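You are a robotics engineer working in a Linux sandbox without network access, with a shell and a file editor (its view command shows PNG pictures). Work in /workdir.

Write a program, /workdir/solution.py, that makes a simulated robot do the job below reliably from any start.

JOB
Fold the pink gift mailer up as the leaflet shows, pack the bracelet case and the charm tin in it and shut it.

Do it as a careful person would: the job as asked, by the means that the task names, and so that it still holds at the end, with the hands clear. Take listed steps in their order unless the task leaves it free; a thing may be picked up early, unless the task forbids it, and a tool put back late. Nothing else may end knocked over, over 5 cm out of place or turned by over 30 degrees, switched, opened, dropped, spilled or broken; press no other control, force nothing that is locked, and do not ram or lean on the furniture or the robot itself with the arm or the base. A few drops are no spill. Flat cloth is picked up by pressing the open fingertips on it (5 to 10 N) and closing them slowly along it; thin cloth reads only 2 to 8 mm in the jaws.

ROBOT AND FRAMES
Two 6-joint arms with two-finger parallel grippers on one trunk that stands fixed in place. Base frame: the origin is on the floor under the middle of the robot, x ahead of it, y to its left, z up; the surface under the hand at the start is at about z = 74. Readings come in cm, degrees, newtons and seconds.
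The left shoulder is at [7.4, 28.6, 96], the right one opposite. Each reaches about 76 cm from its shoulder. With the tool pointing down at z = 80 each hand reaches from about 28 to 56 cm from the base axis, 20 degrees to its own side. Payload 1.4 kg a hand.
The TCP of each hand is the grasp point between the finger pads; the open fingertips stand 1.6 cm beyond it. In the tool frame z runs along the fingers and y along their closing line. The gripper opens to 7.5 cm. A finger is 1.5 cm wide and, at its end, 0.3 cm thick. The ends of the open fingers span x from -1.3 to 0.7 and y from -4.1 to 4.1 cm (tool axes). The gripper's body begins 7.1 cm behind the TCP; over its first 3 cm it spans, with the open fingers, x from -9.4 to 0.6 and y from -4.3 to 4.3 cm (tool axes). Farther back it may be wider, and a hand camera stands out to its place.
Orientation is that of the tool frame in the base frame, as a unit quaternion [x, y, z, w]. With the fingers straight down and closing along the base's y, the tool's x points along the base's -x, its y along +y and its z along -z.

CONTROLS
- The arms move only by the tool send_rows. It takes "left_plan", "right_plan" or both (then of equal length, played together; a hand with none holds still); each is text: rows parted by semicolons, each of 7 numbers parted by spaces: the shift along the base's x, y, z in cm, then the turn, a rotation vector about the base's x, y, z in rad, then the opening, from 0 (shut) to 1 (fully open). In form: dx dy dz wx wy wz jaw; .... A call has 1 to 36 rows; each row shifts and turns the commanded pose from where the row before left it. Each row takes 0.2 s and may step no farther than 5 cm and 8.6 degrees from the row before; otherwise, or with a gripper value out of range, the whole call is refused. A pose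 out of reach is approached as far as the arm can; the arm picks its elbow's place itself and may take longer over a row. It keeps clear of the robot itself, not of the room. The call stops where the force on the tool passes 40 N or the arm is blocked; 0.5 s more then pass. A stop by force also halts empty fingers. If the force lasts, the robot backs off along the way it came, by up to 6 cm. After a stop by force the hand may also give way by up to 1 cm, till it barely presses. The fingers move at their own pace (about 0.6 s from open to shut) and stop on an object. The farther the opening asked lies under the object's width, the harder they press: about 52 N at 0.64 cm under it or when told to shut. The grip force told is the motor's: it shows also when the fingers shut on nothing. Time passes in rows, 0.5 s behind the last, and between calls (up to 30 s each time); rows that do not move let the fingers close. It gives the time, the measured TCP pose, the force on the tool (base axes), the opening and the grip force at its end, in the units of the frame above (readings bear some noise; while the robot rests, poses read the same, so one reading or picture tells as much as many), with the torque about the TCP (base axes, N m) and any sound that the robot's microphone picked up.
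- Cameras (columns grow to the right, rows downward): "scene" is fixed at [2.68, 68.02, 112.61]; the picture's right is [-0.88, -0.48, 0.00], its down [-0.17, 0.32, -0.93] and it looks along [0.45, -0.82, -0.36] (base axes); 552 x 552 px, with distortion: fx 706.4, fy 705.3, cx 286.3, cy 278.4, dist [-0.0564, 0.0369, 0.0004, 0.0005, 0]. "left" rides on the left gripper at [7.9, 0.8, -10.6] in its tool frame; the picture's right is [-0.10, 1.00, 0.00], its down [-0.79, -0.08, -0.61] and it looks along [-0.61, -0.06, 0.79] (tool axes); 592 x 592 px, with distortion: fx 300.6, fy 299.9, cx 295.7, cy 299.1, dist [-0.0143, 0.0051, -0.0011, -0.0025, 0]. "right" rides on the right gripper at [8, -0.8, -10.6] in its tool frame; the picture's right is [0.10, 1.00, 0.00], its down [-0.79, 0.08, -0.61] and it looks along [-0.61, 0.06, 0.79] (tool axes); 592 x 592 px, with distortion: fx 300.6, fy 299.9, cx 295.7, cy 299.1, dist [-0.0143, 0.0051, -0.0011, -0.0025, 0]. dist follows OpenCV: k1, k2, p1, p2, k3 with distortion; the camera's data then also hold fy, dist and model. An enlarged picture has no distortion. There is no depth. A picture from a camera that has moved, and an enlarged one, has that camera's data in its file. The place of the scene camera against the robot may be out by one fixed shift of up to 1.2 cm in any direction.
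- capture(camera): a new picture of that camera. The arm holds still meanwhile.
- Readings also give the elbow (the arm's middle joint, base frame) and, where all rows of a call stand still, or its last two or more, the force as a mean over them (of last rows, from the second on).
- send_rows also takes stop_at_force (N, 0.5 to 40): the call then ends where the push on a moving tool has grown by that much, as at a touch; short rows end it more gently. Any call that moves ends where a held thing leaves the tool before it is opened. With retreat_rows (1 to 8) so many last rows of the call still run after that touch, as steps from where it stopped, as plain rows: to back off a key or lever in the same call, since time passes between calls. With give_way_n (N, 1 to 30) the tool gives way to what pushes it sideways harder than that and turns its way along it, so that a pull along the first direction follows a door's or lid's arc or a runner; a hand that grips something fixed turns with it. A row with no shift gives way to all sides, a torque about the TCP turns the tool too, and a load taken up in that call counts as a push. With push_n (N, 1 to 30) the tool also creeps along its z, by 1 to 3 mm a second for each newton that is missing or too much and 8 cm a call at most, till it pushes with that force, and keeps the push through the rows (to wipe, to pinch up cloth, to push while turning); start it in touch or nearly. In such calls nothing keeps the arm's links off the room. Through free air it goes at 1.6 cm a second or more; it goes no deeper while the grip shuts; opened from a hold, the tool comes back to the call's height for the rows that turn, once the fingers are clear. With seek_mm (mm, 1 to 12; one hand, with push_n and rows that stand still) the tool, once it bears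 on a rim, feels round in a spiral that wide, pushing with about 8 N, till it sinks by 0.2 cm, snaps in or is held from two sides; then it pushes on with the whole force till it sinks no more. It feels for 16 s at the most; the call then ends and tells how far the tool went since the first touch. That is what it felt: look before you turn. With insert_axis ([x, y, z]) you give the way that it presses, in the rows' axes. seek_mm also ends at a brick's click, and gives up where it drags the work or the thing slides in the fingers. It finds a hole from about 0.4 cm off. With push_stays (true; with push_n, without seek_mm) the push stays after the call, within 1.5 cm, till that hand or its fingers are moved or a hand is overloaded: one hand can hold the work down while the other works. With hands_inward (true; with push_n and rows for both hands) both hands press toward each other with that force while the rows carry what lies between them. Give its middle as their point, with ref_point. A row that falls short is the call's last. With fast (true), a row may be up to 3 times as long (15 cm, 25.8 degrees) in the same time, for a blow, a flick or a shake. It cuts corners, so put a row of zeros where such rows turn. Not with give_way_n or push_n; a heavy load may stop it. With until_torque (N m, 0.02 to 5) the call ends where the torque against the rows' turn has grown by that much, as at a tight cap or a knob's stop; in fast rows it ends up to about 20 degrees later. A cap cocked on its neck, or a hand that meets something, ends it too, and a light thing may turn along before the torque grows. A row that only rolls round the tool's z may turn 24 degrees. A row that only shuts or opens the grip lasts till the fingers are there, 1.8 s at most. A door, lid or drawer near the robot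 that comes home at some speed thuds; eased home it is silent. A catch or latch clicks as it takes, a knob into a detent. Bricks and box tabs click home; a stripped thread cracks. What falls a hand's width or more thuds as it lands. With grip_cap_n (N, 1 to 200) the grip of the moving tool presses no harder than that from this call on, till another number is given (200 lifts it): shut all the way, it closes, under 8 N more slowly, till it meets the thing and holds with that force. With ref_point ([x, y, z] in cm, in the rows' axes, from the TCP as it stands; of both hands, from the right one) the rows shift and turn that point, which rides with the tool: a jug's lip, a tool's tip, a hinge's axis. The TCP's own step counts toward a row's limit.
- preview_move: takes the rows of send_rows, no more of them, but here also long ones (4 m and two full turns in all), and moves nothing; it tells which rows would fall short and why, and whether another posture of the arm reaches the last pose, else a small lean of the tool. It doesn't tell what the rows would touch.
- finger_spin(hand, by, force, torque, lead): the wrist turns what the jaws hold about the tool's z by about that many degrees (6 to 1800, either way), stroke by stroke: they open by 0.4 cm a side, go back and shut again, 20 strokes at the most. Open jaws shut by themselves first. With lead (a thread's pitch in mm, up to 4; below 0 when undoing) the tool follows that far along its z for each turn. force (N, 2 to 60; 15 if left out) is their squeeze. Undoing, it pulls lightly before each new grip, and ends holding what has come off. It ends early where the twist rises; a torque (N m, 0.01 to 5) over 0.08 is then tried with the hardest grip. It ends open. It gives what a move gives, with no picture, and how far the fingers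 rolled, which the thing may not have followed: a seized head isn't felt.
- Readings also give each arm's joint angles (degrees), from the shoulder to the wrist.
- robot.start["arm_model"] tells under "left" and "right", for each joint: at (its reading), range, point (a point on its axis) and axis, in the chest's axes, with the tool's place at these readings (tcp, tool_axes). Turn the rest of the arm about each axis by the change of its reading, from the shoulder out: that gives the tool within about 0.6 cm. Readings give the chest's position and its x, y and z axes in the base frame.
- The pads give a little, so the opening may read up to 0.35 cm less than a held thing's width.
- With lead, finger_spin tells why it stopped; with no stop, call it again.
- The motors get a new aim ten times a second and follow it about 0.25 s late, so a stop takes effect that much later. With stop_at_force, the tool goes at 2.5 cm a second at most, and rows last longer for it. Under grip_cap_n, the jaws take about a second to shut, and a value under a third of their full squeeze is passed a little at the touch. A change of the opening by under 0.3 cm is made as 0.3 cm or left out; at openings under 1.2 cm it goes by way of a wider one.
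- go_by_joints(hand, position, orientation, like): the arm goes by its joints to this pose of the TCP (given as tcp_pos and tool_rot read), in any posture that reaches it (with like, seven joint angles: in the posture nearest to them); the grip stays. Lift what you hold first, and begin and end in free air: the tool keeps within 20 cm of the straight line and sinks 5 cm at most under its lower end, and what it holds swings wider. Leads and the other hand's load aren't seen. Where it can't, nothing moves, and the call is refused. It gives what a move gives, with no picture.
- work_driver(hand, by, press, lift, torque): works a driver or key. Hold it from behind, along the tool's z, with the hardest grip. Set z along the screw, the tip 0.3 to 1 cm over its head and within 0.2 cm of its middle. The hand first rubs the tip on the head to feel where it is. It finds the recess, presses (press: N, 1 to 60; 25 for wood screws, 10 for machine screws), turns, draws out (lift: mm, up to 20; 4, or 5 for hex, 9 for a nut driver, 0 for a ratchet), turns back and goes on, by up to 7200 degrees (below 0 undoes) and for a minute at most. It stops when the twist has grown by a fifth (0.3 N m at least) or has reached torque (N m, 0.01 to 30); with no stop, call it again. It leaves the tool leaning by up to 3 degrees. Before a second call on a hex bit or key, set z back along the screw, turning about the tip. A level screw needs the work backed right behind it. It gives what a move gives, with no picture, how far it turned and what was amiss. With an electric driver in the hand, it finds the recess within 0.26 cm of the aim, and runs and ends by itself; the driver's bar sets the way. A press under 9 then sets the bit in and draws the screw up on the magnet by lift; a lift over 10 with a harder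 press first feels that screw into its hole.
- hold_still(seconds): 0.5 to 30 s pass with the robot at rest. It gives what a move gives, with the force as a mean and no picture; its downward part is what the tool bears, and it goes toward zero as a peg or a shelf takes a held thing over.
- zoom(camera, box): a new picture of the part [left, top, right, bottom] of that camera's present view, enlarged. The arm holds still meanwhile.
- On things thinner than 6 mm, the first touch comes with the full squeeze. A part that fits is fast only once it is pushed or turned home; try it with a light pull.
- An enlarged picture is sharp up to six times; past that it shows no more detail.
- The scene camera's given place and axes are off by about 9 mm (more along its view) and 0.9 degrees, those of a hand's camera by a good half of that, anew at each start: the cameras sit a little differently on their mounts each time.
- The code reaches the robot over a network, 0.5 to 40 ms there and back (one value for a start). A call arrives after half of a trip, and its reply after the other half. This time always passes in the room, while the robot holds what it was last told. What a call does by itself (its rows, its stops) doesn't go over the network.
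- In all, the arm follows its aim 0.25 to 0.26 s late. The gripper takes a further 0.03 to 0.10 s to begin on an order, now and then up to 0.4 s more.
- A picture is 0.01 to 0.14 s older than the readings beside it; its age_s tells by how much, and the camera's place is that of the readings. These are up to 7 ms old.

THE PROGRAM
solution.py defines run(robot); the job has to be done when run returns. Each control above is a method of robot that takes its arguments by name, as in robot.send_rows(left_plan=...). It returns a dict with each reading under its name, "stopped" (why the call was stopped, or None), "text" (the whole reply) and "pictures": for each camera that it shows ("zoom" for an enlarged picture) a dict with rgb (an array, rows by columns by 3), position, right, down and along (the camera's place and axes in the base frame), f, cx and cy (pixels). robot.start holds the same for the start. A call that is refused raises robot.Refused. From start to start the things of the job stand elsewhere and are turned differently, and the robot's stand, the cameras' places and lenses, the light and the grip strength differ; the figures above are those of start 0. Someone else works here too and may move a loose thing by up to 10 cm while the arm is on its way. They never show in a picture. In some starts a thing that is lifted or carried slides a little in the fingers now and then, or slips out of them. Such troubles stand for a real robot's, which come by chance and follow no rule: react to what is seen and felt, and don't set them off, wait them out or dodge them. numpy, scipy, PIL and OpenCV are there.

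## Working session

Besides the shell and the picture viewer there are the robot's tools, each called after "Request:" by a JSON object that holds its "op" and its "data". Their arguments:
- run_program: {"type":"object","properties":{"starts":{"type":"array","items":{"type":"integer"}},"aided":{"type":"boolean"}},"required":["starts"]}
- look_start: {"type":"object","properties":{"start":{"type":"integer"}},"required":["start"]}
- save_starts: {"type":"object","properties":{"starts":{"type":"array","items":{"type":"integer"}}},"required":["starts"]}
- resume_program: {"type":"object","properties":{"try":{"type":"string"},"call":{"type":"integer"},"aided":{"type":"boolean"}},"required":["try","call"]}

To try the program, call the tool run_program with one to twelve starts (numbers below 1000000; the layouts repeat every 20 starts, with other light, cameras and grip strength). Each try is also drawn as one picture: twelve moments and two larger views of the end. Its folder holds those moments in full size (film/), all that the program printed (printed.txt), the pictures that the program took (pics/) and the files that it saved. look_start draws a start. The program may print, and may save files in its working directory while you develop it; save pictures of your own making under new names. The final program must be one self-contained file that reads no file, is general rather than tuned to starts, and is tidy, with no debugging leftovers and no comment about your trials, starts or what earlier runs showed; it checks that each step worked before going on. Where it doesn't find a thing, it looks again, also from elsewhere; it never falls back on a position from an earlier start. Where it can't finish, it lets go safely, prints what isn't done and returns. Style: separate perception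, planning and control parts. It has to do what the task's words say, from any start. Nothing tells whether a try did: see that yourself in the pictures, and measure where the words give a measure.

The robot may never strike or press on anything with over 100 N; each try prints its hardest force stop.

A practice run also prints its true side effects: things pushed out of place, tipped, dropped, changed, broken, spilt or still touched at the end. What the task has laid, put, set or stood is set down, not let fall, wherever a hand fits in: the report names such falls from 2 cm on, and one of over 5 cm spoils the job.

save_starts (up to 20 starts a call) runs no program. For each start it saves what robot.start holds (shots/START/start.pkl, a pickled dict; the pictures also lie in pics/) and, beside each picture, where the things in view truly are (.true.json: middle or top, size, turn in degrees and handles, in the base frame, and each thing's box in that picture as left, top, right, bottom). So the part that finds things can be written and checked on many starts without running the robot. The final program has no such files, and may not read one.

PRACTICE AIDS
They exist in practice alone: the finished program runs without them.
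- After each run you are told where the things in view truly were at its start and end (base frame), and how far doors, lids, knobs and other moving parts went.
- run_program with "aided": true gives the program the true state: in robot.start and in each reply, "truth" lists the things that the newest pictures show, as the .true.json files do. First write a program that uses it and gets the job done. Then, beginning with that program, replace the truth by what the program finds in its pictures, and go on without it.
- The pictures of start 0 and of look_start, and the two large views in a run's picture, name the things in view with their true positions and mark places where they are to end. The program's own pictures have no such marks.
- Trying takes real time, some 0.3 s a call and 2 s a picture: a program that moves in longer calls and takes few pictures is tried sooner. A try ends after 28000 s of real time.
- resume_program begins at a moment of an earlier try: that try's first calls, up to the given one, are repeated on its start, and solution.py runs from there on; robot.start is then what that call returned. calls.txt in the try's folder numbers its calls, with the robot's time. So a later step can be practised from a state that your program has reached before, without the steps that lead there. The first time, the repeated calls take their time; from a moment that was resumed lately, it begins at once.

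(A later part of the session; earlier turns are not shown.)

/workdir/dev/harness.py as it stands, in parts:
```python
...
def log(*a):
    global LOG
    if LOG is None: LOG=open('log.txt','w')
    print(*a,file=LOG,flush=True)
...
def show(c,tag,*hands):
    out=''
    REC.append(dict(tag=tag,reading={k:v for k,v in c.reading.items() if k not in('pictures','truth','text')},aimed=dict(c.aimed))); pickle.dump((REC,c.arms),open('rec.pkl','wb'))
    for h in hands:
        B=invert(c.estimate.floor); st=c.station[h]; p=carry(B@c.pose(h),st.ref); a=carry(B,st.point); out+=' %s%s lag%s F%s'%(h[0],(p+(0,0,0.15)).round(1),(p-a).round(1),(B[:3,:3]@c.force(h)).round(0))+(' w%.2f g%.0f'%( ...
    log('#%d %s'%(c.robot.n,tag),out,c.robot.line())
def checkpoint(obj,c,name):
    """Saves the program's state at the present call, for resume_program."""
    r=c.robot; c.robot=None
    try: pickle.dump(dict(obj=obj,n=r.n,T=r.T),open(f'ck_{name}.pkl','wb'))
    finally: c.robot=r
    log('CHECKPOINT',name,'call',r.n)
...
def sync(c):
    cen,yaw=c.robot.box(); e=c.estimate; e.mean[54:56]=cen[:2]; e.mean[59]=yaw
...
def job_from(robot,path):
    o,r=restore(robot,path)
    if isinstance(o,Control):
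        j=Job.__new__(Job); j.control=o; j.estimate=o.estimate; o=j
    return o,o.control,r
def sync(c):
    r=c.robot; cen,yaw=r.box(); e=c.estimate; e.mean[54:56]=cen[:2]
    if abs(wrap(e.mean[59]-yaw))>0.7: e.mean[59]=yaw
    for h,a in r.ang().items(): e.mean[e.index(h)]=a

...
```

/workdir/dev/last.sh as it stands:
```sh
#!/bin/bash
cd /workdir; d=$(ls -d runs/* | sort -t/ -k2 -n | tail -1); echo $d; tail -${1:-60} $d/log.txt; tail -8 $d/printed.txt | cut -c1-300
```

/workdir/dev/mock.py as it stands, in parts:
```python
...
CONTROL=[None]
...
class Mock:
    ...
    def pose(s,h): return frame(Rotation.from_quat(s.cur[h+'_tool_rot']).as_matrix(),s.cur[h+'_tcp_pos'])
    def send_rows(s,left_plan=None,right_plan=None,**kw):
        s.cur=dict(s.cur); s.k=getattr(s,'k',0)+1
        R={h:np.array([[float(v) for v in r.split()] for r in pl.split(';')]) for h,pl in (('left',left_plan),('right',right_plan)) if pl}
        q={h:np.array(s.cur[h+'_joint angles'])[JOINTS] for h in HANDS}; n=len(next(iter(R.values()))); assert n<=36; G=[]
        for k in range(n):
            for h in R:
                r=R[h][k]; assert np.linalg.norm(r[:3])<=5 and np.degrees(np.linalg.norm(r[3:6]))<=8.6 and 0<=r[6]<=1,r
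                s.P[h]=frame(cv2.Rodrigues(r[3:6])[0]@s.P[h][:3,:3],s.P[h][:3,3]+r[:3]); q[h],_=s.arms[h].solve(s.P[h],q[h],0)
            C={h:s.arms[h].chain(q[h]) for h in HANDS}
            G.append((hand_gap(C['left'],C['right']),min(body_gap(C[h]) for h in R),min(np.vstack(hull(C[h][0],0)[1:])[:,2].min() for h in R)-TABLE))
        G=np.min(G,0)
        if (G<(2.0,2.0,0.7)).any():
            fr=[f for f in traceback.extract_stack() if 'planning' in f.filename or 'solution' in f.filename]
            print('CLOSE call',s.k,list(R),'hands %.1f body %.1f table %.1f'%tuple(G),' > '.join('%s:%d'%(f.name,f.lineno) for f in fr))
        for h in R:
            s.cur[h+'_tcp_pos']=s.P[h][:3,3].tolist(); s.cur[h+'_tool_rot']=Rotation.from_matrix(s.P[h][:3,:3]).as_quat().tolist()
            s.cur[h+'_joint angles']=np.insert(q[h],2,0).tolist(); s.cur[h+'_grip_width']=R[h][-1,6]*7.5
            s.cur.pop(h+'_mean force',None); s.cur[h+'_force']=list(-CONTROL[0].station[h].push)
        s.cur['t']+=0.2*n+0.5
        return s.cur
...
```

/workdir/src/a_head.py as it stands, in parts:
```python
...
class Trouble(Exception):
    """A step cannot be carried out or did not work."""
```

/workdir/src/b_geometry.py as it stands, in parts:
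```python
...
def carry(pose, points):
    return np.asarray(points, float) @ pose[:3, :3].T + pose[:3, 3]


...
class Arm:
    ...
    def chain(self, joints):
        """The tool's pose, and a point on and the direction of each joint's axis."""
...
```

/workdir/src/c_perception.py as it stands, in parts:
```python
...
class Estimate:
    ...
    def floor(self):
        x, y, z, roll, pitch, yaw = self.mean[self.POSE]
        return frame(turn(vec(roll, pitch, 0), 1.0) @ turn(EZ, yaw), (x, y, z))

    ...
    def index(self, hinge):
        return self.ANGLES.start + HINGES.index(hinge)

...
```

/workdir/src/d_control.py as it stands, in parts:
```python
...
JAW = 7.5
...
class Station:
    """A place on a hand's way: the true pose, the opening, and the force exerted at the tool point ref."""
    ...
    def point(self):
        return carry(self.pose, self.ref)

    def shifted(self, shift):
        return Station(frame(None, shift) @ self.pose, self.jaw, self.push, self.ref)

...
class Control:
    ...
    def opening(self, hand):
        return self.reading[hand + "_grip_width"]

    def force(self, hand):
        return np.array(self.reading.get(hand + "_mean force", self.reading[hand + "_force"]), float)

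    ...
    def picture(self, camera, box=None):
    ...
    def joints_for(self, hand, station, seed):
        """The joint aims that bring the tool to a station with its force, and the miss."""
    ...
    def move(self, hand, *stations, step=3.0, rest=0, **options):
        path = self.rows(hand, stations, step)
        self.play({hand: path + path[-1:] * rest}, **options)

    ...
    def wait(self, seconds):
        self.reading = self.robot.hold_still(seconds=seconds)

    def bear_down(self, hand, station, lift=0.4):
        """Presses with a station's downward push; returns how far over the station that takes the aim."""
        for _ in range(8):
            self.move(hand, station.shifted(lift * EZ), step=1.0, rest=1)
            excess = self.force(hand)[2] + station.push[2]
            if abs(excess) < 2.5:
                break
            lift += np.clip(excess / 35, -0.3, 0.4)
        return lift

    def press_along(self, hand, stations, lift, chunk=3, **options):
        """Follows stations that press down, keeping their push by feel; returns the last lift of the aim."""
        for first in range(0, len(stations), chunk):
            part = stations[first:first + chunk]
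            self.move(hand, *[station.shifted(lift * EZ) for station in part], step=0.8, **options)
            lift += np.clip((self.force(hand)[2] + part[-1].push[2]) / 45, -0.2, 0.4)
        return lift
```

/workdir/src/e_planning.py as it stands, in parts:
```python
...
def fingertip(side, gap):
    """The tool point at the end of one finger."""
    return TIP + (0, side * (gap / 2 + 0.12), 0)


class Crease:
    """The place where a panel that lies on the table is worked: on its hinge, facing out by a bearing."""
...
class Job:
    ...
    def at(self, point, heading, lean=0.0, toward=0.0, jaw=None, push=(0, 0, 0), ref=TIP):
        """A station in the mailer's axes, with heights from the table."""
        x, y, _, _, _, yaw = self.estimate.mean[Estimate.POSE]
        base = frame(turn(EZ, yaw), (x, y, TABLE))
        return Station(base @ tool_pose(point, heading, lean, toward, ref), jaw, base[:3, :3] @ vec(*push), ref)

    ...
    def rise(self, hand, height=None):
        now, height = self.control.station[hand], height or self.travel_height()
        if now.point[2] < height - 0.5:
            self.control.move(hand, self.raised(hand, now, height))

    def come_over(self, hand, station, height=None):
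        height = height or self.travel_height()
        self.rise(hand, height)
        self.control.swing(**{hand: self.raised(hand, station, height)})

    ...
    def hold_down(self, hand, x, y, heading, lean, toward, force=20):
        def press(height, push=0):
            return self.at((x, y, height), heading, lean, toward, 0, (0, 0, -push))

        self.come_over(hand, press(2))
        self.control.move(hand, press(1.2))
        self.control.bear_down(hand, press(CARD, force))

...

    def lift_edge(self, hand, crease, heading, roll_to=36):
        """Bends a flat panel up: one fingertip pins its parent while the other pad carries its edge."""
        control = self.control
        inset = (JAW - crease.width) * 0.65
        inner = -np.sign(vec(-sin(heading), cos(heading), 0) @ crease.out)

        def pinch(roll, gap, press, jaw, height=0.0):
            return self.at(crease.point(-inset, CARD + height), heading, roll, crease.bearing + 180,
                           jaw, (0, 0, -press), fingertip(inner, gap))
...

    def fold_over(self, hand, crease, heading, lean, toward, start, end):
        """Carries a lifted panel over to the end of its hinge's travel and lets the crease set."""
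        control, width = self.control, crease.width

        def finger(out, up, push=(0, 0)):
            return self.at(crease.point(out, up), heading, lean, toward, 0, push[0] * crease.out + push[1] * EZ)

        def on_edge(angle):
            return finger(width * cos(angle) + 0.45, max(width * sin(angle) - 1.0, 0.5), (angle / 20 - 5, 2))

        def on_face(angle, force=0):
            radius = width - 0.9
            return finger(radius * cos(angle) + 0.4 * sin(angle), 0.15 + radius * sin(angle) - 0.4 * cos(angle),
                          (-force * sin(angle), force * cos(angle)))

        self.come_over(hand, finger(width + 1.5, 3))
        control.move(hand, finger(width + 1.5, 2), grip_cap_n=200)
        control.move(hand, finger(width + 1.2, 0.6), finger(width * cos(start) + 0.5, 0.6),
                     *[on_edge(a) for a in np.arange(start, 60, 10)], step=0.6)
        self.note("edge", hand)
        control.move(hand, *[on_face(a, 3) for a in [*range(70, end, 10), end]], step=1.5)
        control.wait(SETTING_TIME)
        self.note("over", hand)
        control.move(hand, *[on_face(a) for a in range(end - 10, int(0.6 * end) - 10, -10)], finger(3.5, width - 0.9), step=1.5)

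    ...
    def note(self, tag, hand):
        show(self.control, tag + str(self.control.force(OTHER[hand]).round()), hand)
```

Request:
{"op": "resume_program", "data": {"try": "038_start14", "call": 199, "aided": true}}

```text
start 14: the program ran to its end; ended at 514 s after 71 calls; force stops 0; side effects: none; picture: runs/039_start14/film.png
truly, at the start (base frame, cm): pink gift mailer middle [38.2, 3.9, 74.1], turned 177.0 degrees; bracelet case middle [41.8, -40.7, 74.9], turned 24.0 degrees; pink gift mailer inside top [38.2, 3.7, 74.3], turned 177.0 degrees; charm tin middle [38.3, 33.7, 74.8], turned -66.0 degrees; pink gift mailer wall top middle [38.8, 17.6, 74.1], turned to -0.0 degrees (shut 90.0, open 0.0); pink gift mailer front wall middle [38.7, 14.4, 74.1], turned to -0.0 degrees (shut 90.0, open 0.0); pink gift mailer inner wall middle [38.9, 20.7, 74.1], turned to -0.0 degrees (shut 90.0, open 0.0); pink gift mailer right front ear middle [27.2, 14.6, 74.1], turned to -0.0 degrees (shut 90.0, open 0.0); pink gift mailer left front ear middle [50.1, 13.6, 74.1], turned to -0.0 degrees (shut 90.0, open 0.0); pink gift mailer right lid wing middle [26.8, -16.5, 74.1], turned to 0.0 degrees (shut 90.0, open 0.0); pink gift mailer right side middle [26.7, 4.4, 74.1], turned to -0.0 degrees (shut 90.0, open 0.0); pink gift mailer lid middle [37.2, -16.6, 74.1], turned to 0.0 degrees (shut 90.0, open 0.0); pink gift mailer right back ear middle [26.2, -5.9, 74.1], turned to 0.0 degrees (shut 90.0, open 0.0); pink gift mailer back wall middle [37.7, -6.7, 74.1], turned to -0.0 degrees (shut 90.0, open 0.0); pink gift mailer lid flap middle [36.8, -26.2, 74.1], turned to 0.0 degrees (shut 90.0, open 0.0); pink gift mailer left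 side middle [49.7, 3.3, 74.1], turned to -0.0 degrees (shut 90.0, open 0.0)
truly, at the end (base frame, cm): pink gift mailer middle [39.5, 3.8, 74.2], turned 179.0 degrees; bracelet case middle [41.8, -40.7, 74.9], turned 24.0 degrees; pink gift mailer inside top [39.5, 3.6, 74.3], turned 179.0 degrees; charm tin middle [38.3, 33.7, 74.8], turned -66.0 degrees; pink gift mailer lid flap middle [39.0, -25.2, 76.2], turned to 56.8 degrees (shut 90.0, open 0.0); pink gift mailer back wall middle [39.3, -6.7, 74.2], turned to -0.0 degrees (shut 90.0, open 0.0); pink gift mailer lid middle [39.2, -16.7, 74.1], turned to 0.0 degrees (shut 90.0, open 0.0); pink gift mailer left back ear middle [45.1, -4.0, 77.0], turned to 82.7 degrees (shut 90.0, open 0.0); pink gift mailer right back ear middle [33.5, -4.3, 77.0], turned to 73.6 degrees (shut 90.0, open 0.0); pink gift mailer left lid wing middle [47.5, -17.2, 76.3], turned to 84.9 degrees (shut 90.0, open 0.0); pink gift mailer right lid wing middle [28.8, -16.9, 74.2], turned to 0.3 degrees (shut 90.0, open 0.0); pink gift mailer left side middle [48.1, 3.7, 77.0], turned to 89.4 degrees (shut 90.0, open 0.0); pink gift mailer right side middle [30.8, 3.9, 77.0], turned to 89.4 degrees (shut 90.0, open 0.0); pink gift mailer wall top middle [39.6, 11.1, 79.8], turned to 91.8 degrees (shut 90.0, open 0.0); pink gift mailer inner wall middle [39.6, 10.8, 77.0], turned to 87.4 degrees (shut 90.0, open 0.0); pink gift mailer front wall middle [39.6, 11.5, 77.0], turned to 89.5 degrees (shut 90.0, open 0.0)
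truly, parts that move: pink gift mailer wall top turns from 90 (shut) to 0 (open) degrees: -0 at the start, -0 to 93.2 on the way, 91.8 at the end; pink gift mailer front wall turns from 90 (shut) to 0 (open) degrees: -0 at the start, -0 to 90.5 on the way, 89.5 at the end; pink gift mailer inner wall turns from 90 (shut) to 0 (open) degrees: -0 at the start, -0 to 121.4 on the way, 87.4 at the end; pink gift mailer right front ear turns from 90 (shut) to 0 (open) degrees: -0 at the start, -0 to 90 on the way, 89.6 at the end; pink gift mailer left front ear turns from 90 (shut) to 0 (open) degrees: -0 at the start, -0 to -0 on the way, -0 at the end; pink gift mailer right lid wing turns from 90 (shut) to 0 (open) degrees: 0 at the start, 0 to 0.4 on the way, 0.3 at the end; pink gift mailer right side turns from 90 (shut) to 0 (open) degrees: -0 at the start, -0 to 89.6 on the way, 89.4 at the end; pink gift mailer lid turns from 90 (shut) to 0 (open) degrees: 0 at the start, 0 to 0.1 on the way, 0 at the end
```

```bash
cd /workdir; dev/last.sh
```

```text
runs/039_start14
#200 start  box 39.6 3.7 74.2 y-1 t0 | F=90 R=92 I=87 fS=90 fFE=90? fBE=83 nS=90 nFE=90 nBE=74
#209 lifted[ 1. -1. -1.]  r[  6.1 -21.9  -0.5] lag[-0.4  0.1 -1. ] F[ 3.  0. 15.] w4.90 g0 | fW=11
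#211 lift  | 
#221 lifted[ 1. -1. -0.]  r[ -7.1 -22.3  -0.3] lag[-0.6 -0.3 -0.6] F[-6. -1. 16.] w4.83 g0 | 
#223 lift  | 
#233 lifted[ 1. -0. -0.]  r[ -0.2 -26.6  -0.3] lag[-0.2 -0.7 -0.7] F[-3. -5. 17.] w4.85 g2 | Fl=39
#235 lift  | Fl=18
CHECKPOINT lifted call 235
#244 held  | 
#247 edge[-1.  4. 20.]  r[ 12.3 -22.2   2.3] lag[ 0.5 -0.2 -0.4] F[11.  0. -5.] | fW=36
#249 over[-1.  3. 19.]  r[  5.5 -22.2   2.3] lag[ 0.6 -0.2 -0.1] F[ 5. -3.  7.] | fW=143
#251 far  | fW=85
#255 edge[ 0.  2. 20.]  r[-10.4 -21.9   2.7] lag[ 1.4  0.1 -0. ] F[-1.  2. -2.] | 
#257 over[-1.  2. 19.]  r[ -4.5 -22.5   2.1] lag[ 0.3 -0.5 -0.3] F[-3.  1.  1.] | 
#259 near  | 
#263 edge[-1.  2. 20.]  r[ -0.3 -31.4   2.3] lag[-0.3 -0.2 -0.3] F[ 5. -6. -5.] | Fl=38
#265 over[-1.  2. 19.]  r[ -0.3 -27.3   3.4] lag[-0.3 -0.6 -0.5] F[ 4. -4. -2.] | Fl=99
#267 flap  | Fl=57
#270 end  | 
CHECKPOINT wings call 270
```

```bash
cd /workdir; cat > solution.py <<'EOF'
import sys,re; sys.path.insert(0,'/workdir/dev')
from harness import *
def run(robot):
    j,c,r=job_from(robot,'/workdir/runs/039_start14/ck_lifted.pkl')
    def look(t): c.picture('scene'); sync(c); show(c,t)
    look('start')
    far,near=Crease(WING_X,-22,0,4.9),Crease(-WING_X,-22,180,4.9)
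    hand='right'; heading=90
    def info(tag,crease):
        T=c.pose(hand); o=c.estimate.floor[:3,:3]@crease.out
        roll=np.degrees(np.arcsin(T[:3,2]@o)); tq=np.array(c.reading[hand+'_ft_torque'])@np.cross(EZ,o)
        show(c,'%s roll%.1f tq%.2f'%(tag,roll,tq),hand)
    for crease,first in ((near,-3),(near,-6),(far,-6),(far,-9),(near,-9)):
        inset = (JAW - crease.width) * 0.65
        inner = -np.sign(vec(-sin(heading), cos(heading), 0) @ crease.out)
        def pinch(roll, gap, press, jaw, height=0.0):
            return j.at(crease.point(-inset, CARD + height), heading, roll, crease.bearing + 180, jaw, (0, 0, -press), fingertip(inner, gap))
        log('---',crease.bearing,first)
        j.come_over(hand, pinch(first, JAW, 0, JAW), 74+5); c.move(hand, pinch(first, JAW, 0, JAW, 1.6)); info('over',crease)
        lift=c.bear_down(hand, pinch(first, JAW, 22, JAW)); info('down%.1f'%lift,crease)
        lift=c.press_along(hand,[pinch(first,6.5,22,5.3)]*5,lift,chunk=5,grip_cap_n=12); info('shut',crease)
        for roll in (0,4,8,12):
            lift=c.press_along(hand,[pinch(roll,6.45,22,5.2)],lift); info('r%d'%roll,crease)
        c.move(hand,pinch(12,6.45,22,JAW,lift),pinch(5,JAW,0,JAW,2),step=0.8)
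EOF
python3 dev/mock.py 14 runs/039_start14/ck_lifted.pkl | tail -15
```

```text
mock ok
```

Request:
{"op": "resume_program", "data": {"try": "039_start14", "call": 235, "aided": true}}

```text
start 14: the program crashed; ended at 498 s after 55 calls; force stops 1, the hardest at 44 N; side effects: none; picture: runs/040_start14/film.png
truly, at the start (base frame, cm): pink gift mailer middle [38.2, 3.9, 74.1], turned 177.0 degrees; bracelet case middle [41.8, -40.7, 74.9], turned 24.0 degrees; pink gift mailer inside top [38.2, 3.7, 74.3], turned 177.0 degrees; charm tin middle [38.3, 33.7, 74.8], turned -66.0 degrees; pink gift mailer wall top middle [38.8, 17.6, 74.1], turned to -0.0 degrees (shut 90.0, open 0.0); pink gift mailer front wall middle [38.7, 14.4, 74.1], turned to -0.0 degrees (shut 90.0, open 0.0); pink gift mailer inner wall middle [38.9, 20.7, 74.1], turned to -0.0 degrees (shut 90.0, open 0.0); pink gift mailer right front ear middle [27.2, 14.6, 74.1], turned to -0.0 degrees (shut 90.0, open 0.0); pink gift mailer left front ear middle [50.1, 13.6, 74.1], turned to -0.0 degrees (shut 90.0, open 0.0); pink gift mailer right lid wing middle [26.8, -16.5, 74.1], turned to 0.0 degrees (shut 90.0, open 0.0); pink gift mailer right side middle [26.7, 4.4, 74.1], turned to -0.0 degrees (shut 90.0, open 0.0); pink gift mailer lid middle [37.2, -16.6, 74.1], turned to 0.0 degrees (shut 90.0, open 0.0); pink gift mailer right back ear middle [26.2, -5.9, 74.1], turned to 0.0 degrees (shut 90.0, open 0.0); pink gift mailer back wall middle [37.7, -6.7, 74.1], turned to -0.0 degrees (shut 90.0, open 0.0); pink gift mailer lid flap middle [36.8, -26.2, 74.1], turned to 0.0 degrees (shut 90.0, open 0.0); pink gift mailer left side middle [49.7, 3.3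, 74.1], turned to -0.0 degrees (shut 90.0, open 0.0)
truly, at the end (base frame, cm): pink gift mailer middle [38.7, 4.0, 74.1], turned 178.0 degrees; bracelet case middle [41.8, -40.7, 74.9], turned 24.0 degrees; pink gift mailer inside top [38.7, 3.8, 74.3], turned 178.0 degrees; charm tin middle [38.3, 33.7, 74.8], turned -66.0 degrees; pink gift mailer right lid wing middle [27.7, -16.6, 74.2], turned to 0.5 degrees (shut 90.0, open 0.0); pink gift mailer wall top middle [38.9, 11.3, 79.8], turned to 91.9 degrees (shut 90.0, open 0.0); pink gift mailer inner wall middle [38.9, 11.0, 77.0], turned to 87.3 degrees (shut 90.0, open 0.0); pink gift mailer front wall middle [38.9, 11.7, 77.0], turned to 89.5 degrees (shut 90.0, open 0.0); pink gift mailer right front ear middle [33.2, 11.5, 77.0], turned to 89.6 degrees (shut 90.0, open 0.0); pink gift mailer lid middle [38.1, -16.5, 74.1], turned to -0.0 degrees (shut 90.0, open 0.0); pink gift mailer lid flap middle [37.8, -25.9, 74.9], turned to 18.4 degrees (shut 90.0, open 0.0); pink gift mailer left side middle [47.4, 3.7, 77.0], turned to 89.5 degrees (shut 90.0, open 0.0); pink gift mailer right side middle [30.0, 4.2, 77.0], turned to 89.5 degrees (shut 90.0, open 0.0); pink gift mailer right back ear middle [32.6, -4.0, 77.0], turned to 73.6 degrees (shut 90.0, open 0.0); pink gift mailer back wall middle [38.4, -6.5, 74.1], turned to 0.0 degrees (shut 90.0, open 0.0); pink gift mailer left back ear middle [44.2, -3.9, 77.0], turned to 82.7 degrees (shut 90.0, open 0.0)
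truly, parts that move: pink gift mailer wall top turns from 90 (shut) to 0 (open) degrees: -0 at the start, -0 to 92.1 on the way, 91.9 at the end; pink gift mailer front wall turns from 90 (shut) to 0 (open) degrees: -0 at the start, -0 to 89.5 on the way, 89.5 at the end; pink gift mailer inner wall turns from 90 (shut) to 0 (open) degrees: -0 at the start, -0 to 87.3 on the way, 87.3 at the end; pink gift mailer right front ear turns from 90 (shut) to 0 (open) degrees: -0 at the start, -0 to 89.6 on the way, 89.6 at the end; pink gift mailer left front ear turns from 90 (shut) to 0 (open) degrees: -0 at the start, -0 to -0 on the way, -0 at the end; pink gift mailer right lid wing turns from 90 (shut) to 0 (open) degrees: 0 at the start, 0 to 0.5 on the way, 0.5 at the end; pink gift mailer right side turns from 90 (shut) to 0 (open) degrees: -0 at the start, -0 to 89.6 on the way, 89.5 at the end; pink gift mailer lid turns from 90 (shut) to 0 (open) degrees: 0 at the start, 0 to 0.1 on the way, -0 at the end
Traceback (most recent call last):
  File "solution.py", line 20, in run
    lift=c.bear_down(hand, pinch(first, JAW, 22, JAW)); info('down%.1f'%lift,crease)
  File "/workdir/src/d_control.py", line 193, in bear_down
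    self.move(hand, station.shifted(lift * EZ), step=1.0, rest=1)
    ~~~~~~~~~^^^^^^^^^^^^^^^^^^^^^^^^^^^^^^^^^^^^^^^^^^^^^^^^^^^^
  File "/workdir/src/d_control.py", line 168, in move
    self.play({hand: path + path[-1:] * rest}, **options)
    ~~~~~~~~~^^^^^^^^^^^^^^^^^^^^^^^^^^^^^^^^^^^^^^^^^^^^
  File "/workdir/dev/harness.py", line 85, in _spy_play
    _play(self,paths,**kw)
    ~~~~~^^^^^^^^^^^^^^^^^
  File "/workdir/src/d_control.py", line 161, in play
    raise Trouble(f"a move was cut short: {fault}")
harness.Trouble: a move was cut short: stopped in row 4 (right hand): the force on the tool passed its limit at 44 N (the readings are from after the stop); the commanded pose is now the measured one
```

```bash
cd /workdir; dev/last.sh
```

```text
runs/040_start14
#236 start  box 39.5 3.7 74.1 y-1 t0 | F=90 R=92 I=87 Fl=18 fS=90 fFE=90? fBE=83 fW=11 nS=90 nFE=90 nBE=74
--- 180 -3
#239 over roll-2.3 tq-0.02  r[ -6.8 -22.7   1.8] lag[-0.3 -0.7 -0.1] F[-0. -0.  1.] w7.45 g0 | 
#241 down0.5 roll0.0 tq0.73  r[ -7.8 -22.5   0. ] lag[-1.3 -0.5 -0.8] F[-3.  2. 23.] w7.45 g0 | 
#242 shut roll-1.0 tq0.44  r[ -7.4 -22.4   0.1] lag[-0.9 -0.4 -0.7] F[-3.  1. 20.] w5.28 g0 | 
#243 r0 roll1.8 tq0.49  r[ -7.3 -22.4   0.1] lag[-0.8 -0.4 -0.7] F[-3.  1. 19.] w5.25 g0 | 
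#244 r4 roll5.2 tq0.41  r[ -7.3 -22.5   0.1] lag[-0.8 -0.5 -0.6] F[-3.  0. 18.] w5.25 g0 | 
#245 r8 roll9.0 tq0.40  r[ -7.2 -22.4   0. ] lag[-0.7 -0.4 -0.6] F[-3.  0. 16.] w5.25 g0 | 
#246 r12 roll13.1 tq0.39  r[ -7.2 -22.4  -0. ] lag[-0.7 -0.4 -0.5] F[-3.  0. 18.] w5.22 g0 | 
--- 180 -6
#250 over roll-4.6 tq-0.05  r[ -7.  -22.4   1.7] lag[-0.5 -0.4 -0.2] F[-1. -1.  2.] w7.50 g0 | 
#253 down0.7 roll-1.8 tq-0.10  r[ -8.2 -22.5   0. ] lag[-1.7 -0.5 -1. ] F[ 1.  1. 21.] w7.50 g0 | 
#254 shut roll-2.6 tq0.22  r[ -7.9 -22.5   0.1] lag[-1.4 -0.5 -0.9] F[-2.  1. 20.] w5.47 g4 box 39.2 3.6 74.2 y-1 t0 | 
#255 r0 roll2.5 tq0.39  r[ -7.7 -22.5   0.1] lag[-1.2 -0.5 -0.9] F[-3. -0. 15.] w5.15 g0 | 
#256 r4 roll6.4 tq0.45  r[ -7.7 -22.5   0. ] lag[-1.2 -0.5 -0.8] F[-4.  0. 17.] w5.15 g0 | 
#257 r8 roll10.3 tq0.39  r[ -7.6 -22.5  -0. ] lag[-1.1 -0.5 -0.7] F[-3.  1. 17.] w5.12 g0 | 
#258 r12 roll14.3 tq0.39  r[ -7.6 -22.5  -0.1] lag[-1.1 -0.5 -0.7] F[-3. -0. 18.] w5.12 g0 | 
--- 0 -6
#262 over roll-6.7 tq0.08  r[  6.2 -22.1   2. ] lag[-0.4 -0.1  0.1] F[-1. -1.  3.] w7.50 g0 | 
#266 down0.8 roll-6.1 tq-0.66  r[  6.5 -22.    0.4] lag[-0.   0.  -0.7] F[-3.  2. 24.] w7.42 g0 | 
#267 shut roll-3.4 tq-0.23  r[  7.7 -22.    0. ] lag[ 1.2  0.  -1.1] F[-2.  0. 21.] w5.47 g1 box 39.0 3.5 74.2 y0 t0 | fW=8
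#268 r0 roll1.7 tq0.66  r[  7.5 -21.8  -0. ] lag[ 1.   0.2 -1.1] F[ 4.  2. 19.] w5.15 g0 | 
#269 r4 roll5.5 tq0.62  r[  7.4 -21.8  -0.1] lag[ 0.9  0.2 -1.1] F[ 3.  1. 18.] w5.15 g0 | 
#270 r8 roll9.1 tq0.57  r[  7.3 -21.8  -0.1] lag[ 0.8  0.2 -1. ] F[ 3.  0. 17.] w5.12 g0 | 
#271 r12 roll13.0 tq0.51  r[  7.2 -21.8  -0.2] lag[ 0.7  0.2 -1. ] F[ 3. -0. 17.] w5.10 g0 | 
--- 0 -9
#275 over roll-9.4 tq0.04  r[  6.3 -22.4   2. ] lag[-0.3 -0.4  0.1] F[-1.  1.  2.] w7.50 g0 | 
#280 down1.1 roll-8.6 tq-0.72  r[  6.6 -22.2   0.7] lag[ 0.1 -0.2 -0.7] F[-8.  1. 24.] w7.40 g0 | 
#281 shut roll-5.5 tq-0.37  r[  8.  -22.1   0.3] lag[ 1.5 -0.1 -1.2] F[-2.  0. 21.] w5.33 g0 | 
#282 r0 roll2.5 tq0.55  r[  7.7 -22.    0. ] lag[ 1.2  0.  -1.4] F[ 4.  1. 15.] w5.33 g0 box 38.9 3.6 74.3 y0 t1 | fW=2
#283 r4 roll5.8 tq0.51  r[  7.6 -22.    0. ] lag[ 1.1  0.  -1.2] F[ 5.  0. 15.] w5.30 g0 box 38.9 3.6 74.2 y0 t0 | 
#284 r8 roll9.5 tq0.49  r[  7.5 -22.   -0.1] lag[ 1.  -0.  -1.1] F[ 4. -1. 14.] w5.30 g0 | 
#285 r12 roll13.3 tq0.47  r[  7.5 -22.1  -0.1] lag[ 0.9 -0.1 -1. ] F[ 4. -1. 16.] w5.30 g0 | 
--- 180 -9
#289 over roll-7.7 tq-0.10  r[ -7.  -22.4   1.6] lag[-0.5 -0.4 -0.3] F[ 1. -1.  3.] w7.50 g0 box 38.7 4.0 74.1 y-2 t0 | fW=8?
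  STOP 290 stopped in row 4 (right hand): the force on the tool passed its limit at 44 N (the reading [-5.1, 3.1, -1.2] [0.0, 1.4, 23.4]
    self.play({hand: path + path[-1:] * rest}, **options)
    ~~~~~~~~~^^^^^^^^^^^^^^^^^^^^^^^^^^^^^^^^^^^^^^^^^^^^
  File "/workdir/dev/harness.py", line 85, in _spy_play
    _play(self,paths,**kw)
    ~~~~~^^^^^^^^^^^^^^^^^
  File "/workdir/src/d_control.py", line 161, in play
    raise Trouble(f"a move was cut short: {fault}")
harness.Trouble: a move was cut short: stopped in row 4 (right hand): the force on the tool passed its limit at 44 N (the readings are from after the stop); the commanded pose is now the measured one
```

```bash
cd /workdir; python3 - <<'EOF'
s=open('src/d_control.py').read()
old=s[s.index("    def bear_down"):s.index("    def press_along")]
new='''    def bear_down(self, hand, station, start=0.5):
        """Sets the tool down by feel and presses with a station's push; returns how far that lifts the aim."""
        bare, wanted = Station(station.pose, station.jaw, ref=station.ref), -station.push[2]
        for lift in np.arange(start, -2.0, -0.3):
            self.move(hand, bare.shifted(lift * EZ), step=1.0)
            if self.force(hand)[2] > 9:
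                break
        else:
            raise Trouble(f"the {hand} hand finds nothing to press on")
        tips = [carry(self.arms[hand].chain(self.joints_for(hand, s, self.aimed[hand])[0])[0], s.ref) for s in (bare, station)]
        give = (tips[0][2] - tips[1][2]) / wanted
        lift += give * (0.7 * self.force(hand)[2] + 0.3 * wanted)
        for _ in range(6):
            self.move(hand, station.shifted(lift * EZ), step=1.0, rest=1)
            excess = self.force(hand)[2] - wanted
            if abs(excess) < 2.5:
                break
            lift += np.clip(0.6 * give * excess, -0.5, 0.5)
        return lift

'''
open('src/d_control.py','w').write(s.replace(old,new))
s=open('src/e_planning.py').read()
old=s[s.index("    def lift_edge"):s.index("    def fold_over")]
new='''    def lift_edge(self, hand, crease, heading, tilt=-3):
        """Bends a flat panel up: one fingertip pins its parent while the other pad carries its edge."""
        control, width = self.control, crease.width
        inset = (JAW - width) * 0.62
        inner = -np.sign(vec(-sin(heading), cos(heading), 0) @ crease.out)

        def pinch(roll, gap, press, jaw, height=0.0):
            return self.at(crease.point(-inset, CARD + height), heading, roll, crease.bearing + 180,
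                           jaw, (0, 0, -press), fingertip(inner, gap))

        self.come_over(hand, pinch(tilt, JAW, 0, JAW))
        control.move(hand, pinch(tilt, JAW, 0, JAW, 1.4), grip_cap_n=12)
        lift = control.bear_down(hand, pinch(tilt, JAW, 22, JAW), 0.8)
        self.note("down", hand)
        lift = control.press_along(hand, [pinch(tilt, width + inset, 22, width - 1)] * 6, lift, chunk=6)
        self.note("shut", hand)
        roll, gap = tilt, control.opening(hand)
        if gap > width + 0.1:
            def edge(angle):
                return vec(control.opening(hand) - width * (1 - cos(angle)) + 0.15 * sin(angle),
                           width * sin(angle) - 0.15 * cos(angle) - 0.15)

            offset, path = edge(0) @ vec(-sin(tilt), cos(tilt)), []
            for angle in range(4, 49, 4):
                gap = np.sqrt(edge(angle) @ edge(angle) - offset ** 2)
                roll = np.degrees(np.arctan2(*edge(angle)[::-1]) - np.arctan2(offset, gap))
                path.append(pinch(roll, gap, 22, width - 1))
            for k in range(0, 12, 3):
                lift = control.press_along(hand, path[k:k + 3], lift)
                self.note("roll", hand)
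            control.wait(4)
            self.note("lifted", hand)
        held = control.opening(hand) > width - 0.5
        control.move(hand, pinch(roll, gap, 22, JAW, lift), pinch(roll - 5, JAW, 10, JAW, lift / 2),
                     pinch(min(roll, 12), JAW, 5, JAW), pinch(min(roll, 10), JAW, 0, JAW, 3), step=0.8)
        return held

'''
open('src/e_planning.py','w').write(s.replace(old,new))
s=open('dev/mock.py').read()
s=s.replace("s.cur[h+'_force']=list(-CONTROL[0].station[h].push)","st=CONTROL[0].station[h]; s.cur[h+'_force']=list(-st.push+(0,0,10*(not st.push.any() and any(f.name=='bear_down' for f in traceback.extract_stack()))))\n            if any(f.name=='lift_edge' for f in traceback.extract_stack()): s.cur[h+'_grip_width']=max(6.5,s.cur[h+'_grip_width'])")
open('dev/mock.py','w').write(s)
EOF
cat > solution.py <<'EOF'
import sys,re; sys.path.insert(0,'/workdir/dev')
from harness import *
def run(robot):
    j,c,r=job_from(robot,'/workdir/runs/038_start14/ck_front.pkl')
    def look(t): c.picture('scene'); sync(c); show(c,t)
    look('start')
    far,near,flap=Crease(WING_X,-22,0,4.9),Crease(-WING_X,-22,180,4.9),Crease(0,FLAP_Y,-90,4.78)
    for cr,hd in ((far,90),(near,90),(flap,0)):
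        for tilt in (-3,-5,-1.5):
            ok=j.lift_edge('right',cr,hd,tilt); look('lift')
            if ok: break
    checkpoint(j,c,'lifted')
    j.come_over('right',j.at((15,-22,3),90,32,-90))
    j.hold_down('left',0,-16,-90,36,90,18); show(c,'hold','left'); look('held')
    j.fold_over('right',far,90,32,-90,15,162); look('far')
    j.fold_over('right',near,90,32,-90,15,162); look('near')
    j.fold_over('right',flap,0,25,-90,15,115); look('flap')
    j.rise('right'); j.rise('left'); look('end')
    checkpoint(j,c,'wings')
EOF
python3 dev/mock.py 14 runs/038_start14/ck_front.pkl | tail -15
```

```text
CLOSE call 45 ['right'] hands 3.5 body 1.9 table 11.8 run:16 > fold_over:139 > come_over:71
CLOSE call 46 ['right'] hands 10.3 body 1.8 table 4.8 run:16 > fold_over:140
CLOSE call 47 ['right'] hands 7.6 body 1.9 table 3.4 run:16 > fold_over:141
mock ok
```

Request:
{"op": "resume_program", "data": {"try": "038_start14", "call": 199, "aided": true}}

```text
start 14: the program ran to its end; ended at 598 s after 141 calls; force stops 0; side effects: none; picture: runs/041_start14/film.png
truly, at the start (base frame, cm): pink gift mailer middle [38.2, 3.9, 74.1], turned 177.0 degrees; bracelet case middle [41.8, -40.7, 74.9], turned 24.0 degrees; pink gift mailer inside top [38.2, 3.7, 74.3], turned 177.0 degrees; charm tin middle [38.3, 33.7, 74.8], turned -66.0 degrees; pink gift mailer wall top middle [38.8, 17.6, 74.1], turned to -0.0 degrees (shut 90.0, open 0.0); pink gift mailer front wall middle [38.7, 14.4, 74.1], turned to -0.0 degrees (shut 90.0, open 0.0); pink gift mailer inner wall middle [38.9, 20.7, 74.1], turned to -0.0 degrees (shut 90.0, open 0.0); pink gift mailer right front ear middle [27.2, 14.6, 74.1], turned to -0.0 degrees (shut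 90.0, open 0.0); pink gift mailer left front ear middle [50.1, 13.6, 74.1], turned to -0.0 degrees (shut 90.0, open 0.0); pink gift mailer right lid wing middle [26.8, -16.5, 74.1], turned to 0.0 degrees (shut 90.0, open 0.0); pink gift mailer right side middle [26.7, 4.4, 74.1], turned to -0.0 degrees (shut 90.0, open 0.0); pink gift mailer lid middle [37.2, -16.6, 74.1], turned to 0.0 degrees (shut 90.0, open 0.0); pink gift mailer right back ear middle [26.2, -5.9, 74.1], turned to 0.0 degrees (shut 90.0, open 0.0); pink gift mailer back wall middle [37.7, -6.7, 74.1], turned to -0.0 degrees (shut 90.0, open 0.0); pink gift mailer lid flap middle [36.8, -26.2, 74.1], turned to 0.0 degrees (shut 90.0, open 0.0); pink gift mailer left side middle [49.7, 3.3, 74.1], turned to -0.0 degrees (shut 90.0, open 0.0)
truly, at the end (base frame, cm): pink gift mailer middle [37.4, 3.8, 74.2], turned -180.0 degrees; bracelet case middle [41.8, -40.7, 74.9], turned 24.0 degrees; pink gift mailer inside top [37.4, 3.6, 74.3], turned -180.0 degrees; charm tin middle [38.3, 33.7, 74.8], turned -66.0 degrees; pink gift mailer lid flap middle [37.4, -24.9, 76.3], turned to 63.2 degrees (shut 90.0, open 0.0); pink gift mailer lid middle [37.4, -16.7, 74.1], turned to 0.0 degrees (shut 90.0, open 0.0); pink gift mailer back wall middle [37.4, -6.7, 74.2], turned to -0.0 degrees (shut 90.0, open 0.0); pink gift mailer left back ear middle [43.2, -3.9, 77.0], turned to 82.5 degrees (shut 90.0, open 0.0); pink gift mailer left lid wing middle [46.2, -17.1, 76.2], turned to 74.0 degrees (shut 90.0, open 0.0); pink gift mailer right back ear middle [31.5, -4.4, 77.0], turned to 73.6 degrees (shut 90.0, open 0.0); pink gift mailer right lid wing middle [29.0, -17.1, 76.3], turned to 83.6 degrees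 (shut 90.0, open 0.0); pink gift mailer left side middle [46.1, 3.8, 77.0], turned to 89.4 degrees (shut 90.0, open 0.0); pink gift mailer right side middle [28.7, 3.8, 77.0], turned to 89.4 degrees (shut 90.0, open 0.0); pink gift mailer wall top middle [37.4, 11.1, 79.8], turned to 91.7 degrees (shut 90.0, open 0.0); pink gift mailer inner wall middle [37.4, 10.8, 77.0], turned to 87.5 degrees (shut 90.0, open 0.0); pink gift mailer front wall middle [37.4, 11.5, 77.0], turned to 89.5 degrees (shut 90.0, open 0.0)
truly, parts that move: pink gift mailer wall top turns from 90 (shut) to 0 (open) degrees: -0 at the start, -0 to 92.1 on the way, 91.7 at the end; pink gift mailer front wall turns from 90 (shut) to 0 (open) degrees: -0 at the start, -0 to 89.5 on the way, 89.5 at the end; pink gift mailer inner wall turns from 90 (shut) to 0 (open) degrees: -0 at the start, -0 to 87.5 on the way, 87.5 at the end; pink gift mailer right front ear turns from 90 (shut) to 0 (open) degrees: -0 at the start, -0 to 89.6 on the way, 89.6 at the end; pink gift mailer left front ear turns from 90 (shut) to 0 (open) degrees: -0 at the start, -0 to -0 on the way, -0 at the end; pink gift mailer right lid wing turns from 90 (shut) to 0 (open) degrees: 0 at the start, 0 to 141.5 on the way, 83.6 at the end; pink gift mailer right side turns from 90 (shut) to 0 (open) degrees: -0 at the start, -0 to 89.6 on the way, 89.4 at the end; pink gift mailer lid turns from 90 (shut) to 0 (open) degrees: 0 at the start, 0 to 0.2 on the way, 0 at the end
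```

```bash
cd /workdir; dev/last.sh
```

```text
runs/041_start14
#211 roll[ 2. -1. -3.]  r[  6.8 -21.9  -0. ] lag[ 0.2  0.1 -0.9] F[ 3.  0. 20.] w5.85 g9 | fW=13
#212 roll[ 1. -1. -1.]  r[  6.6 -21.9  -0.1] lag[ 0.1  0.1 -0.9] F[ 3.  1. 17.] w5.65 g7 | fW=25
#213 roll[ 2. -1. -0.]  r[  6.1 -21.9  -0.4] lag[-0.5  0.1 -1.2] F[ 3.  1. 13.] w3.95 g0 | fW=11
#214 roll[ 2. -1. -1.]  r[  5.9 -22.   -0.7] lag[-0.7  0.  -1.3] F[ 5. -1. 11.] w3.92 g0 | 
#215 lifted[ 1. -1. -1.]  r[  6.  -22.   -0.7] lag[-0.6  0.  -1.2] F[ 6. -0. 10.] w3.92 g0 | 
#217 lift  | 
#227 down[ 1. -0. -0.]  r[  6.3 -22.4   0.4] lag[-0.2 -0.4 -0.7] F[-6. -1. 20.] w7.45 g0 | 
#228 shut[ 1. -0. -1.]  r[  7.5 -22.2   0.1] lag[ 0.9 -0.2 -1.1] F[-1. -0. 18.] w5.10 g3 | 
#229 roll[ 1. -1. -1.]  r[  7.6 -22.1   0. ] lag[ 1.  -0.1 -1. ] F[ 6. -1. 15.] w4.75 g10 box 39.2 3.6 74.2 y0 t0 | fW=23
#230 roll[ 1. -0. -2.]  r[  7.1 -22.1  -0.1] lag[ 0.5 -0.1 -0.9] F[ 5. -2. 12.] w4.47 g14 box 38.5 3.6 74.2 y1 t0 | fW=34
#231 roll[ 0.  0. -1.]  r[  6.4 -22.1  -0.3] lag[-0.2 -0.1 -1. ] F[ 4.  0. 14.] w4.45 g12 box 37.9 3.7 74.2 y1 t0 | fW=45
#232 roll[ 1. -0. -1.]  r[  6.1 -22.1  -0.5] lag[-0.5 -0.1 -1. ] F[ 7. -1. 14.] w4.42 g11 box 37.7 3.7 74.2 y1 t0 | fW=56
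#233 lifted[ 1. -1. -0.]  r[  6.1 -22.1  -0.5] lag[-0.5 -0.1 -1. ] F[ 5. -1. 15.] w4.42 g11 | 
#235 lift  | fW=27
#244 down[ 1. -1. -0.]  r[ -7.2 -22.4   0. ] lag[-0.6 -0.4 -0.5] F[ 3. -2. 21.] w7.45 g0 | 
#245 shut[ 0.  0. -0.]  r[ -7.2 -22.5   0. ] lag[-0.6 -0.5 -0.5] F[-0.  1. 21.] w6.15 g8 box 37.5 3.7 74.2 y1 t0 | 
#246 roll[-0. -1. -0.]  r[ -7.1 -22.5   0.1] lag[-0.5 -0.5 -0.4] F[-4.  0. 19.] w6.08 g13 | nW=13
#247 roll[ 1. -0. -1.]  r[ -7.  -22.5   0.1] lag[-0.4 -0.5 -0.4] F[-3.  0. 21.] w5.97 g7 | nW=24
#248 roll[ 0. -0.  1.]  r[ -6.2 -22.3  -0.4] lag[ 0.3 -0.3 -0.8] F[ 0. -1. 15.] w3.90 g0 box 37.4 3.7 74.2 y0 t0 | nW=6
#249 roll[ 0. -0. -1.]  r[ -6.3 -22.3  -0.6] lag[ 0.3 -0.3 -0.9] F[-2. -0. 18.] w3.88 g0 | 
#250 lifted[ 0. -0. -0.]  r[ -6.3 -22.3  -0.6] lag[ 0.3 -0.3 -0.9] F[-3. -1. 18.] w3.88 g0 | 
#252 lift  | 
#261 down[ 1. -1. -0.]  r[ -8.1 -22.    0.1] lag[-1.5 -0.  -0.8] F[-4.  1. 24.] w7.45 g0 | 
#262 shut[-0. -0. -0.]  r[ -7.6 -22.    0.1] lag[-1.  -0.  -0.8] F[-3.  1. 18.] w5.05 g4 box 37.2 3.7 74.2 y0 t0 | 
#263 roll[-1.  0. -0.]  r[ -8.  -22.1   0.1] lag[-1.4 -0.1 -0.7] F[-6.  1. 17.] w4.92 g10 | nW=20
#264 roll[ 1. -1.  0.]  r[ -7.9 -22.1   0.1] lag[-1.3 -0.1 -0.6] F[-7. -1. 13.] w4.53 g12 box 37.5 3.7 74.2 y0 t0 | nW=26
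#265 roll[ 0.  0. -0.]  r[ -7.7 -22.1  -0. ] lag[-1.1 -0.1 -0.6] F[-8. -1. 15.] w4.53 g12 | nW=37
#266 roll[ 0. -0. -1.]  r[ -7.4 -22.1  -0.2] lag[-0.8 -0.1 -0.6] F[-8. -2. 16.] w4.53 g12 box 38.0 3.6 74.2 y-1 t0 | nW=49
#267 lifted[-0.  0. -0.]  r[ -7.4 -22.1  -0.2] lag[-0.8 -0.1 -0.6] F[-9. -1. 16.] w4.50 g11 | 
#269 lift  | nW=22
#279 down[-0. -1. -1.]  r[ -0.1 -26.4   0.1] lag[-0.1 -0.4 -0.6] F[-3.  5. 22.] w7.42 g0 | 
#280 shut[ 0. -0. -0.]  r[ -0.1 -26.8   0. ] lag[-0.1 -0.8 -0.6] F[-0.  0. 20.] w5.85 g13 box 38.0 3.2 74.1 y-1 t0 | 
#281 roll[ 0. -0.  0.]  r[ -0.2 -26.8  -0. ] lag[-0.2 -0.8 -0.6] F[-3. -4. 21.] w5.78 g9 | Fl=12
#282 roll[-1. -0.  0.]  r[ -0.2 -26.7   0. ] lag[-0.2 -0.7 -0.6] F[-2. -4. 20.] w5.58 g8 | Fl=24
#283 roll[ 0. -1. -0.]  r[ -0.2 -26.6  -0.3] lag[-0.2 -0.6 -0.9] F[-3. -2. 12.] w3.85 g0 box 38.0 3.5 74.2 y-1 t0 | Fl=11
#284 roll[-0.  0. -0.]  r[ -0.1 -26.6  -0.5] lag[-0.1 -0.6 -0.8] F[-3. -5. 15.] w3.80 g0 | 
#285 lifted[-0.  0. -0.]  r[ -0.1 -26.6  -0.5] lag[-0.1 -0.6 -0.8] F[-3. -6. 15.] w3.80 g0 | 
#287 lift  | 
#295 down[ 0.  1. -0.]  r[ -0.2 -26.7   0.3] lag[-0.2 -0.7 -0.7] F[-2.  5. 22.] w7.42 g0 | 
#296 shut[ 0. -0. -0.]  r[ -0.2 -27.2   0.1] lag[-0.2 -1.2 -0.9] F[-0.  0. 18.] w5.45 g4 box 38.0 3.1 74.2 y-1 t0 | 
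#297 roll[1. 0. 0.]  r[ -0.2 -27.4   0.1] lag[-0.2 -1.4 -0.8] F[-1. -4. 12.] w4.90 g7 | Fl=23
#298 roll[ 1. -0. -1.]  r[ -0.2 -27.4  -0. ] lag[-0.2 -1.5 -0.7] F[-4. -6. 15.] w4.50 g13 | Fl=34
#299 roll[-0.  0. -0.]  r[ -0.2 -27.3  -0.1] lag[-0.2 -1.3 -0.6] F[-4. -8. 15.] w4.47 g12 box 37.7 3.2 74.2 y0 t0 | Fl=43
#300 roll[0. 0. 0.]  r[ -0.2 -27.1  -0.2] lag[-0.2 -1.1 -0.6] F[-2. -9. 16.] w4.45 g11 box 37.5 3.3 74.2 y0 t0 | Fl=54
#301 lifted[-0.  0.  0.]  r[ -0.2 -27.1  -0.2] lag[-0.2 -1.1 -0.6] F[-3. -8. 16.] w4.45 g11 | 
#303 lift  | Fl=27
CHECKPOINT lifted call 303
#313 hold  l[ -0.3 -15.3   0.2] lag[-0.3  0.7 -1.1] F[ 1. -0. 17.] box 37.4 3.7 74.1 y0 t0 | 
#314 held  | 
#317 edge[ 1.  1. 18.]  r[ 11.3 -22.4   2.5] lag[-0.2 -0.4 -0.5] F[ 9.  0. -4.] | fW=58
#319 over[-1.  3. 16.]  r[  6.2 -21.9   2.3] lag[1.7 0.1 0.5] F[ 5. -9. 16.] | fW=128
#321 far  | fW=74
#325 edge[-0.  1. 16.]  r[-11.5 -22.2   2.8] lag[-0.1 -0.2 -0.2] F[-4.  2. -4.] | nW=55
#327 over[ 1.  4. 16.]  r[ -6.1 -21.4   2.1] lag[-1.6  0.6  0.4] F[-12. -11.  21.] | nW=142
#329 near  | nW=84
#333 edge[-0.  1. 18.]  r[ -0.3 -30.8   2.7] lag[-0.3  0.  -0.2] F[ 5. -3. -5.] | Fl=48
#335 over[ 0.  1. 17.]  r[ -0.3 -26.7   3.4] lag[-0.3 -0.3 -0.5] F[ 4. -4. -1.] | Fl=109
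#337 flap  | Fl=63
#340 end  | 
CHECKPOINT wings call 340
```

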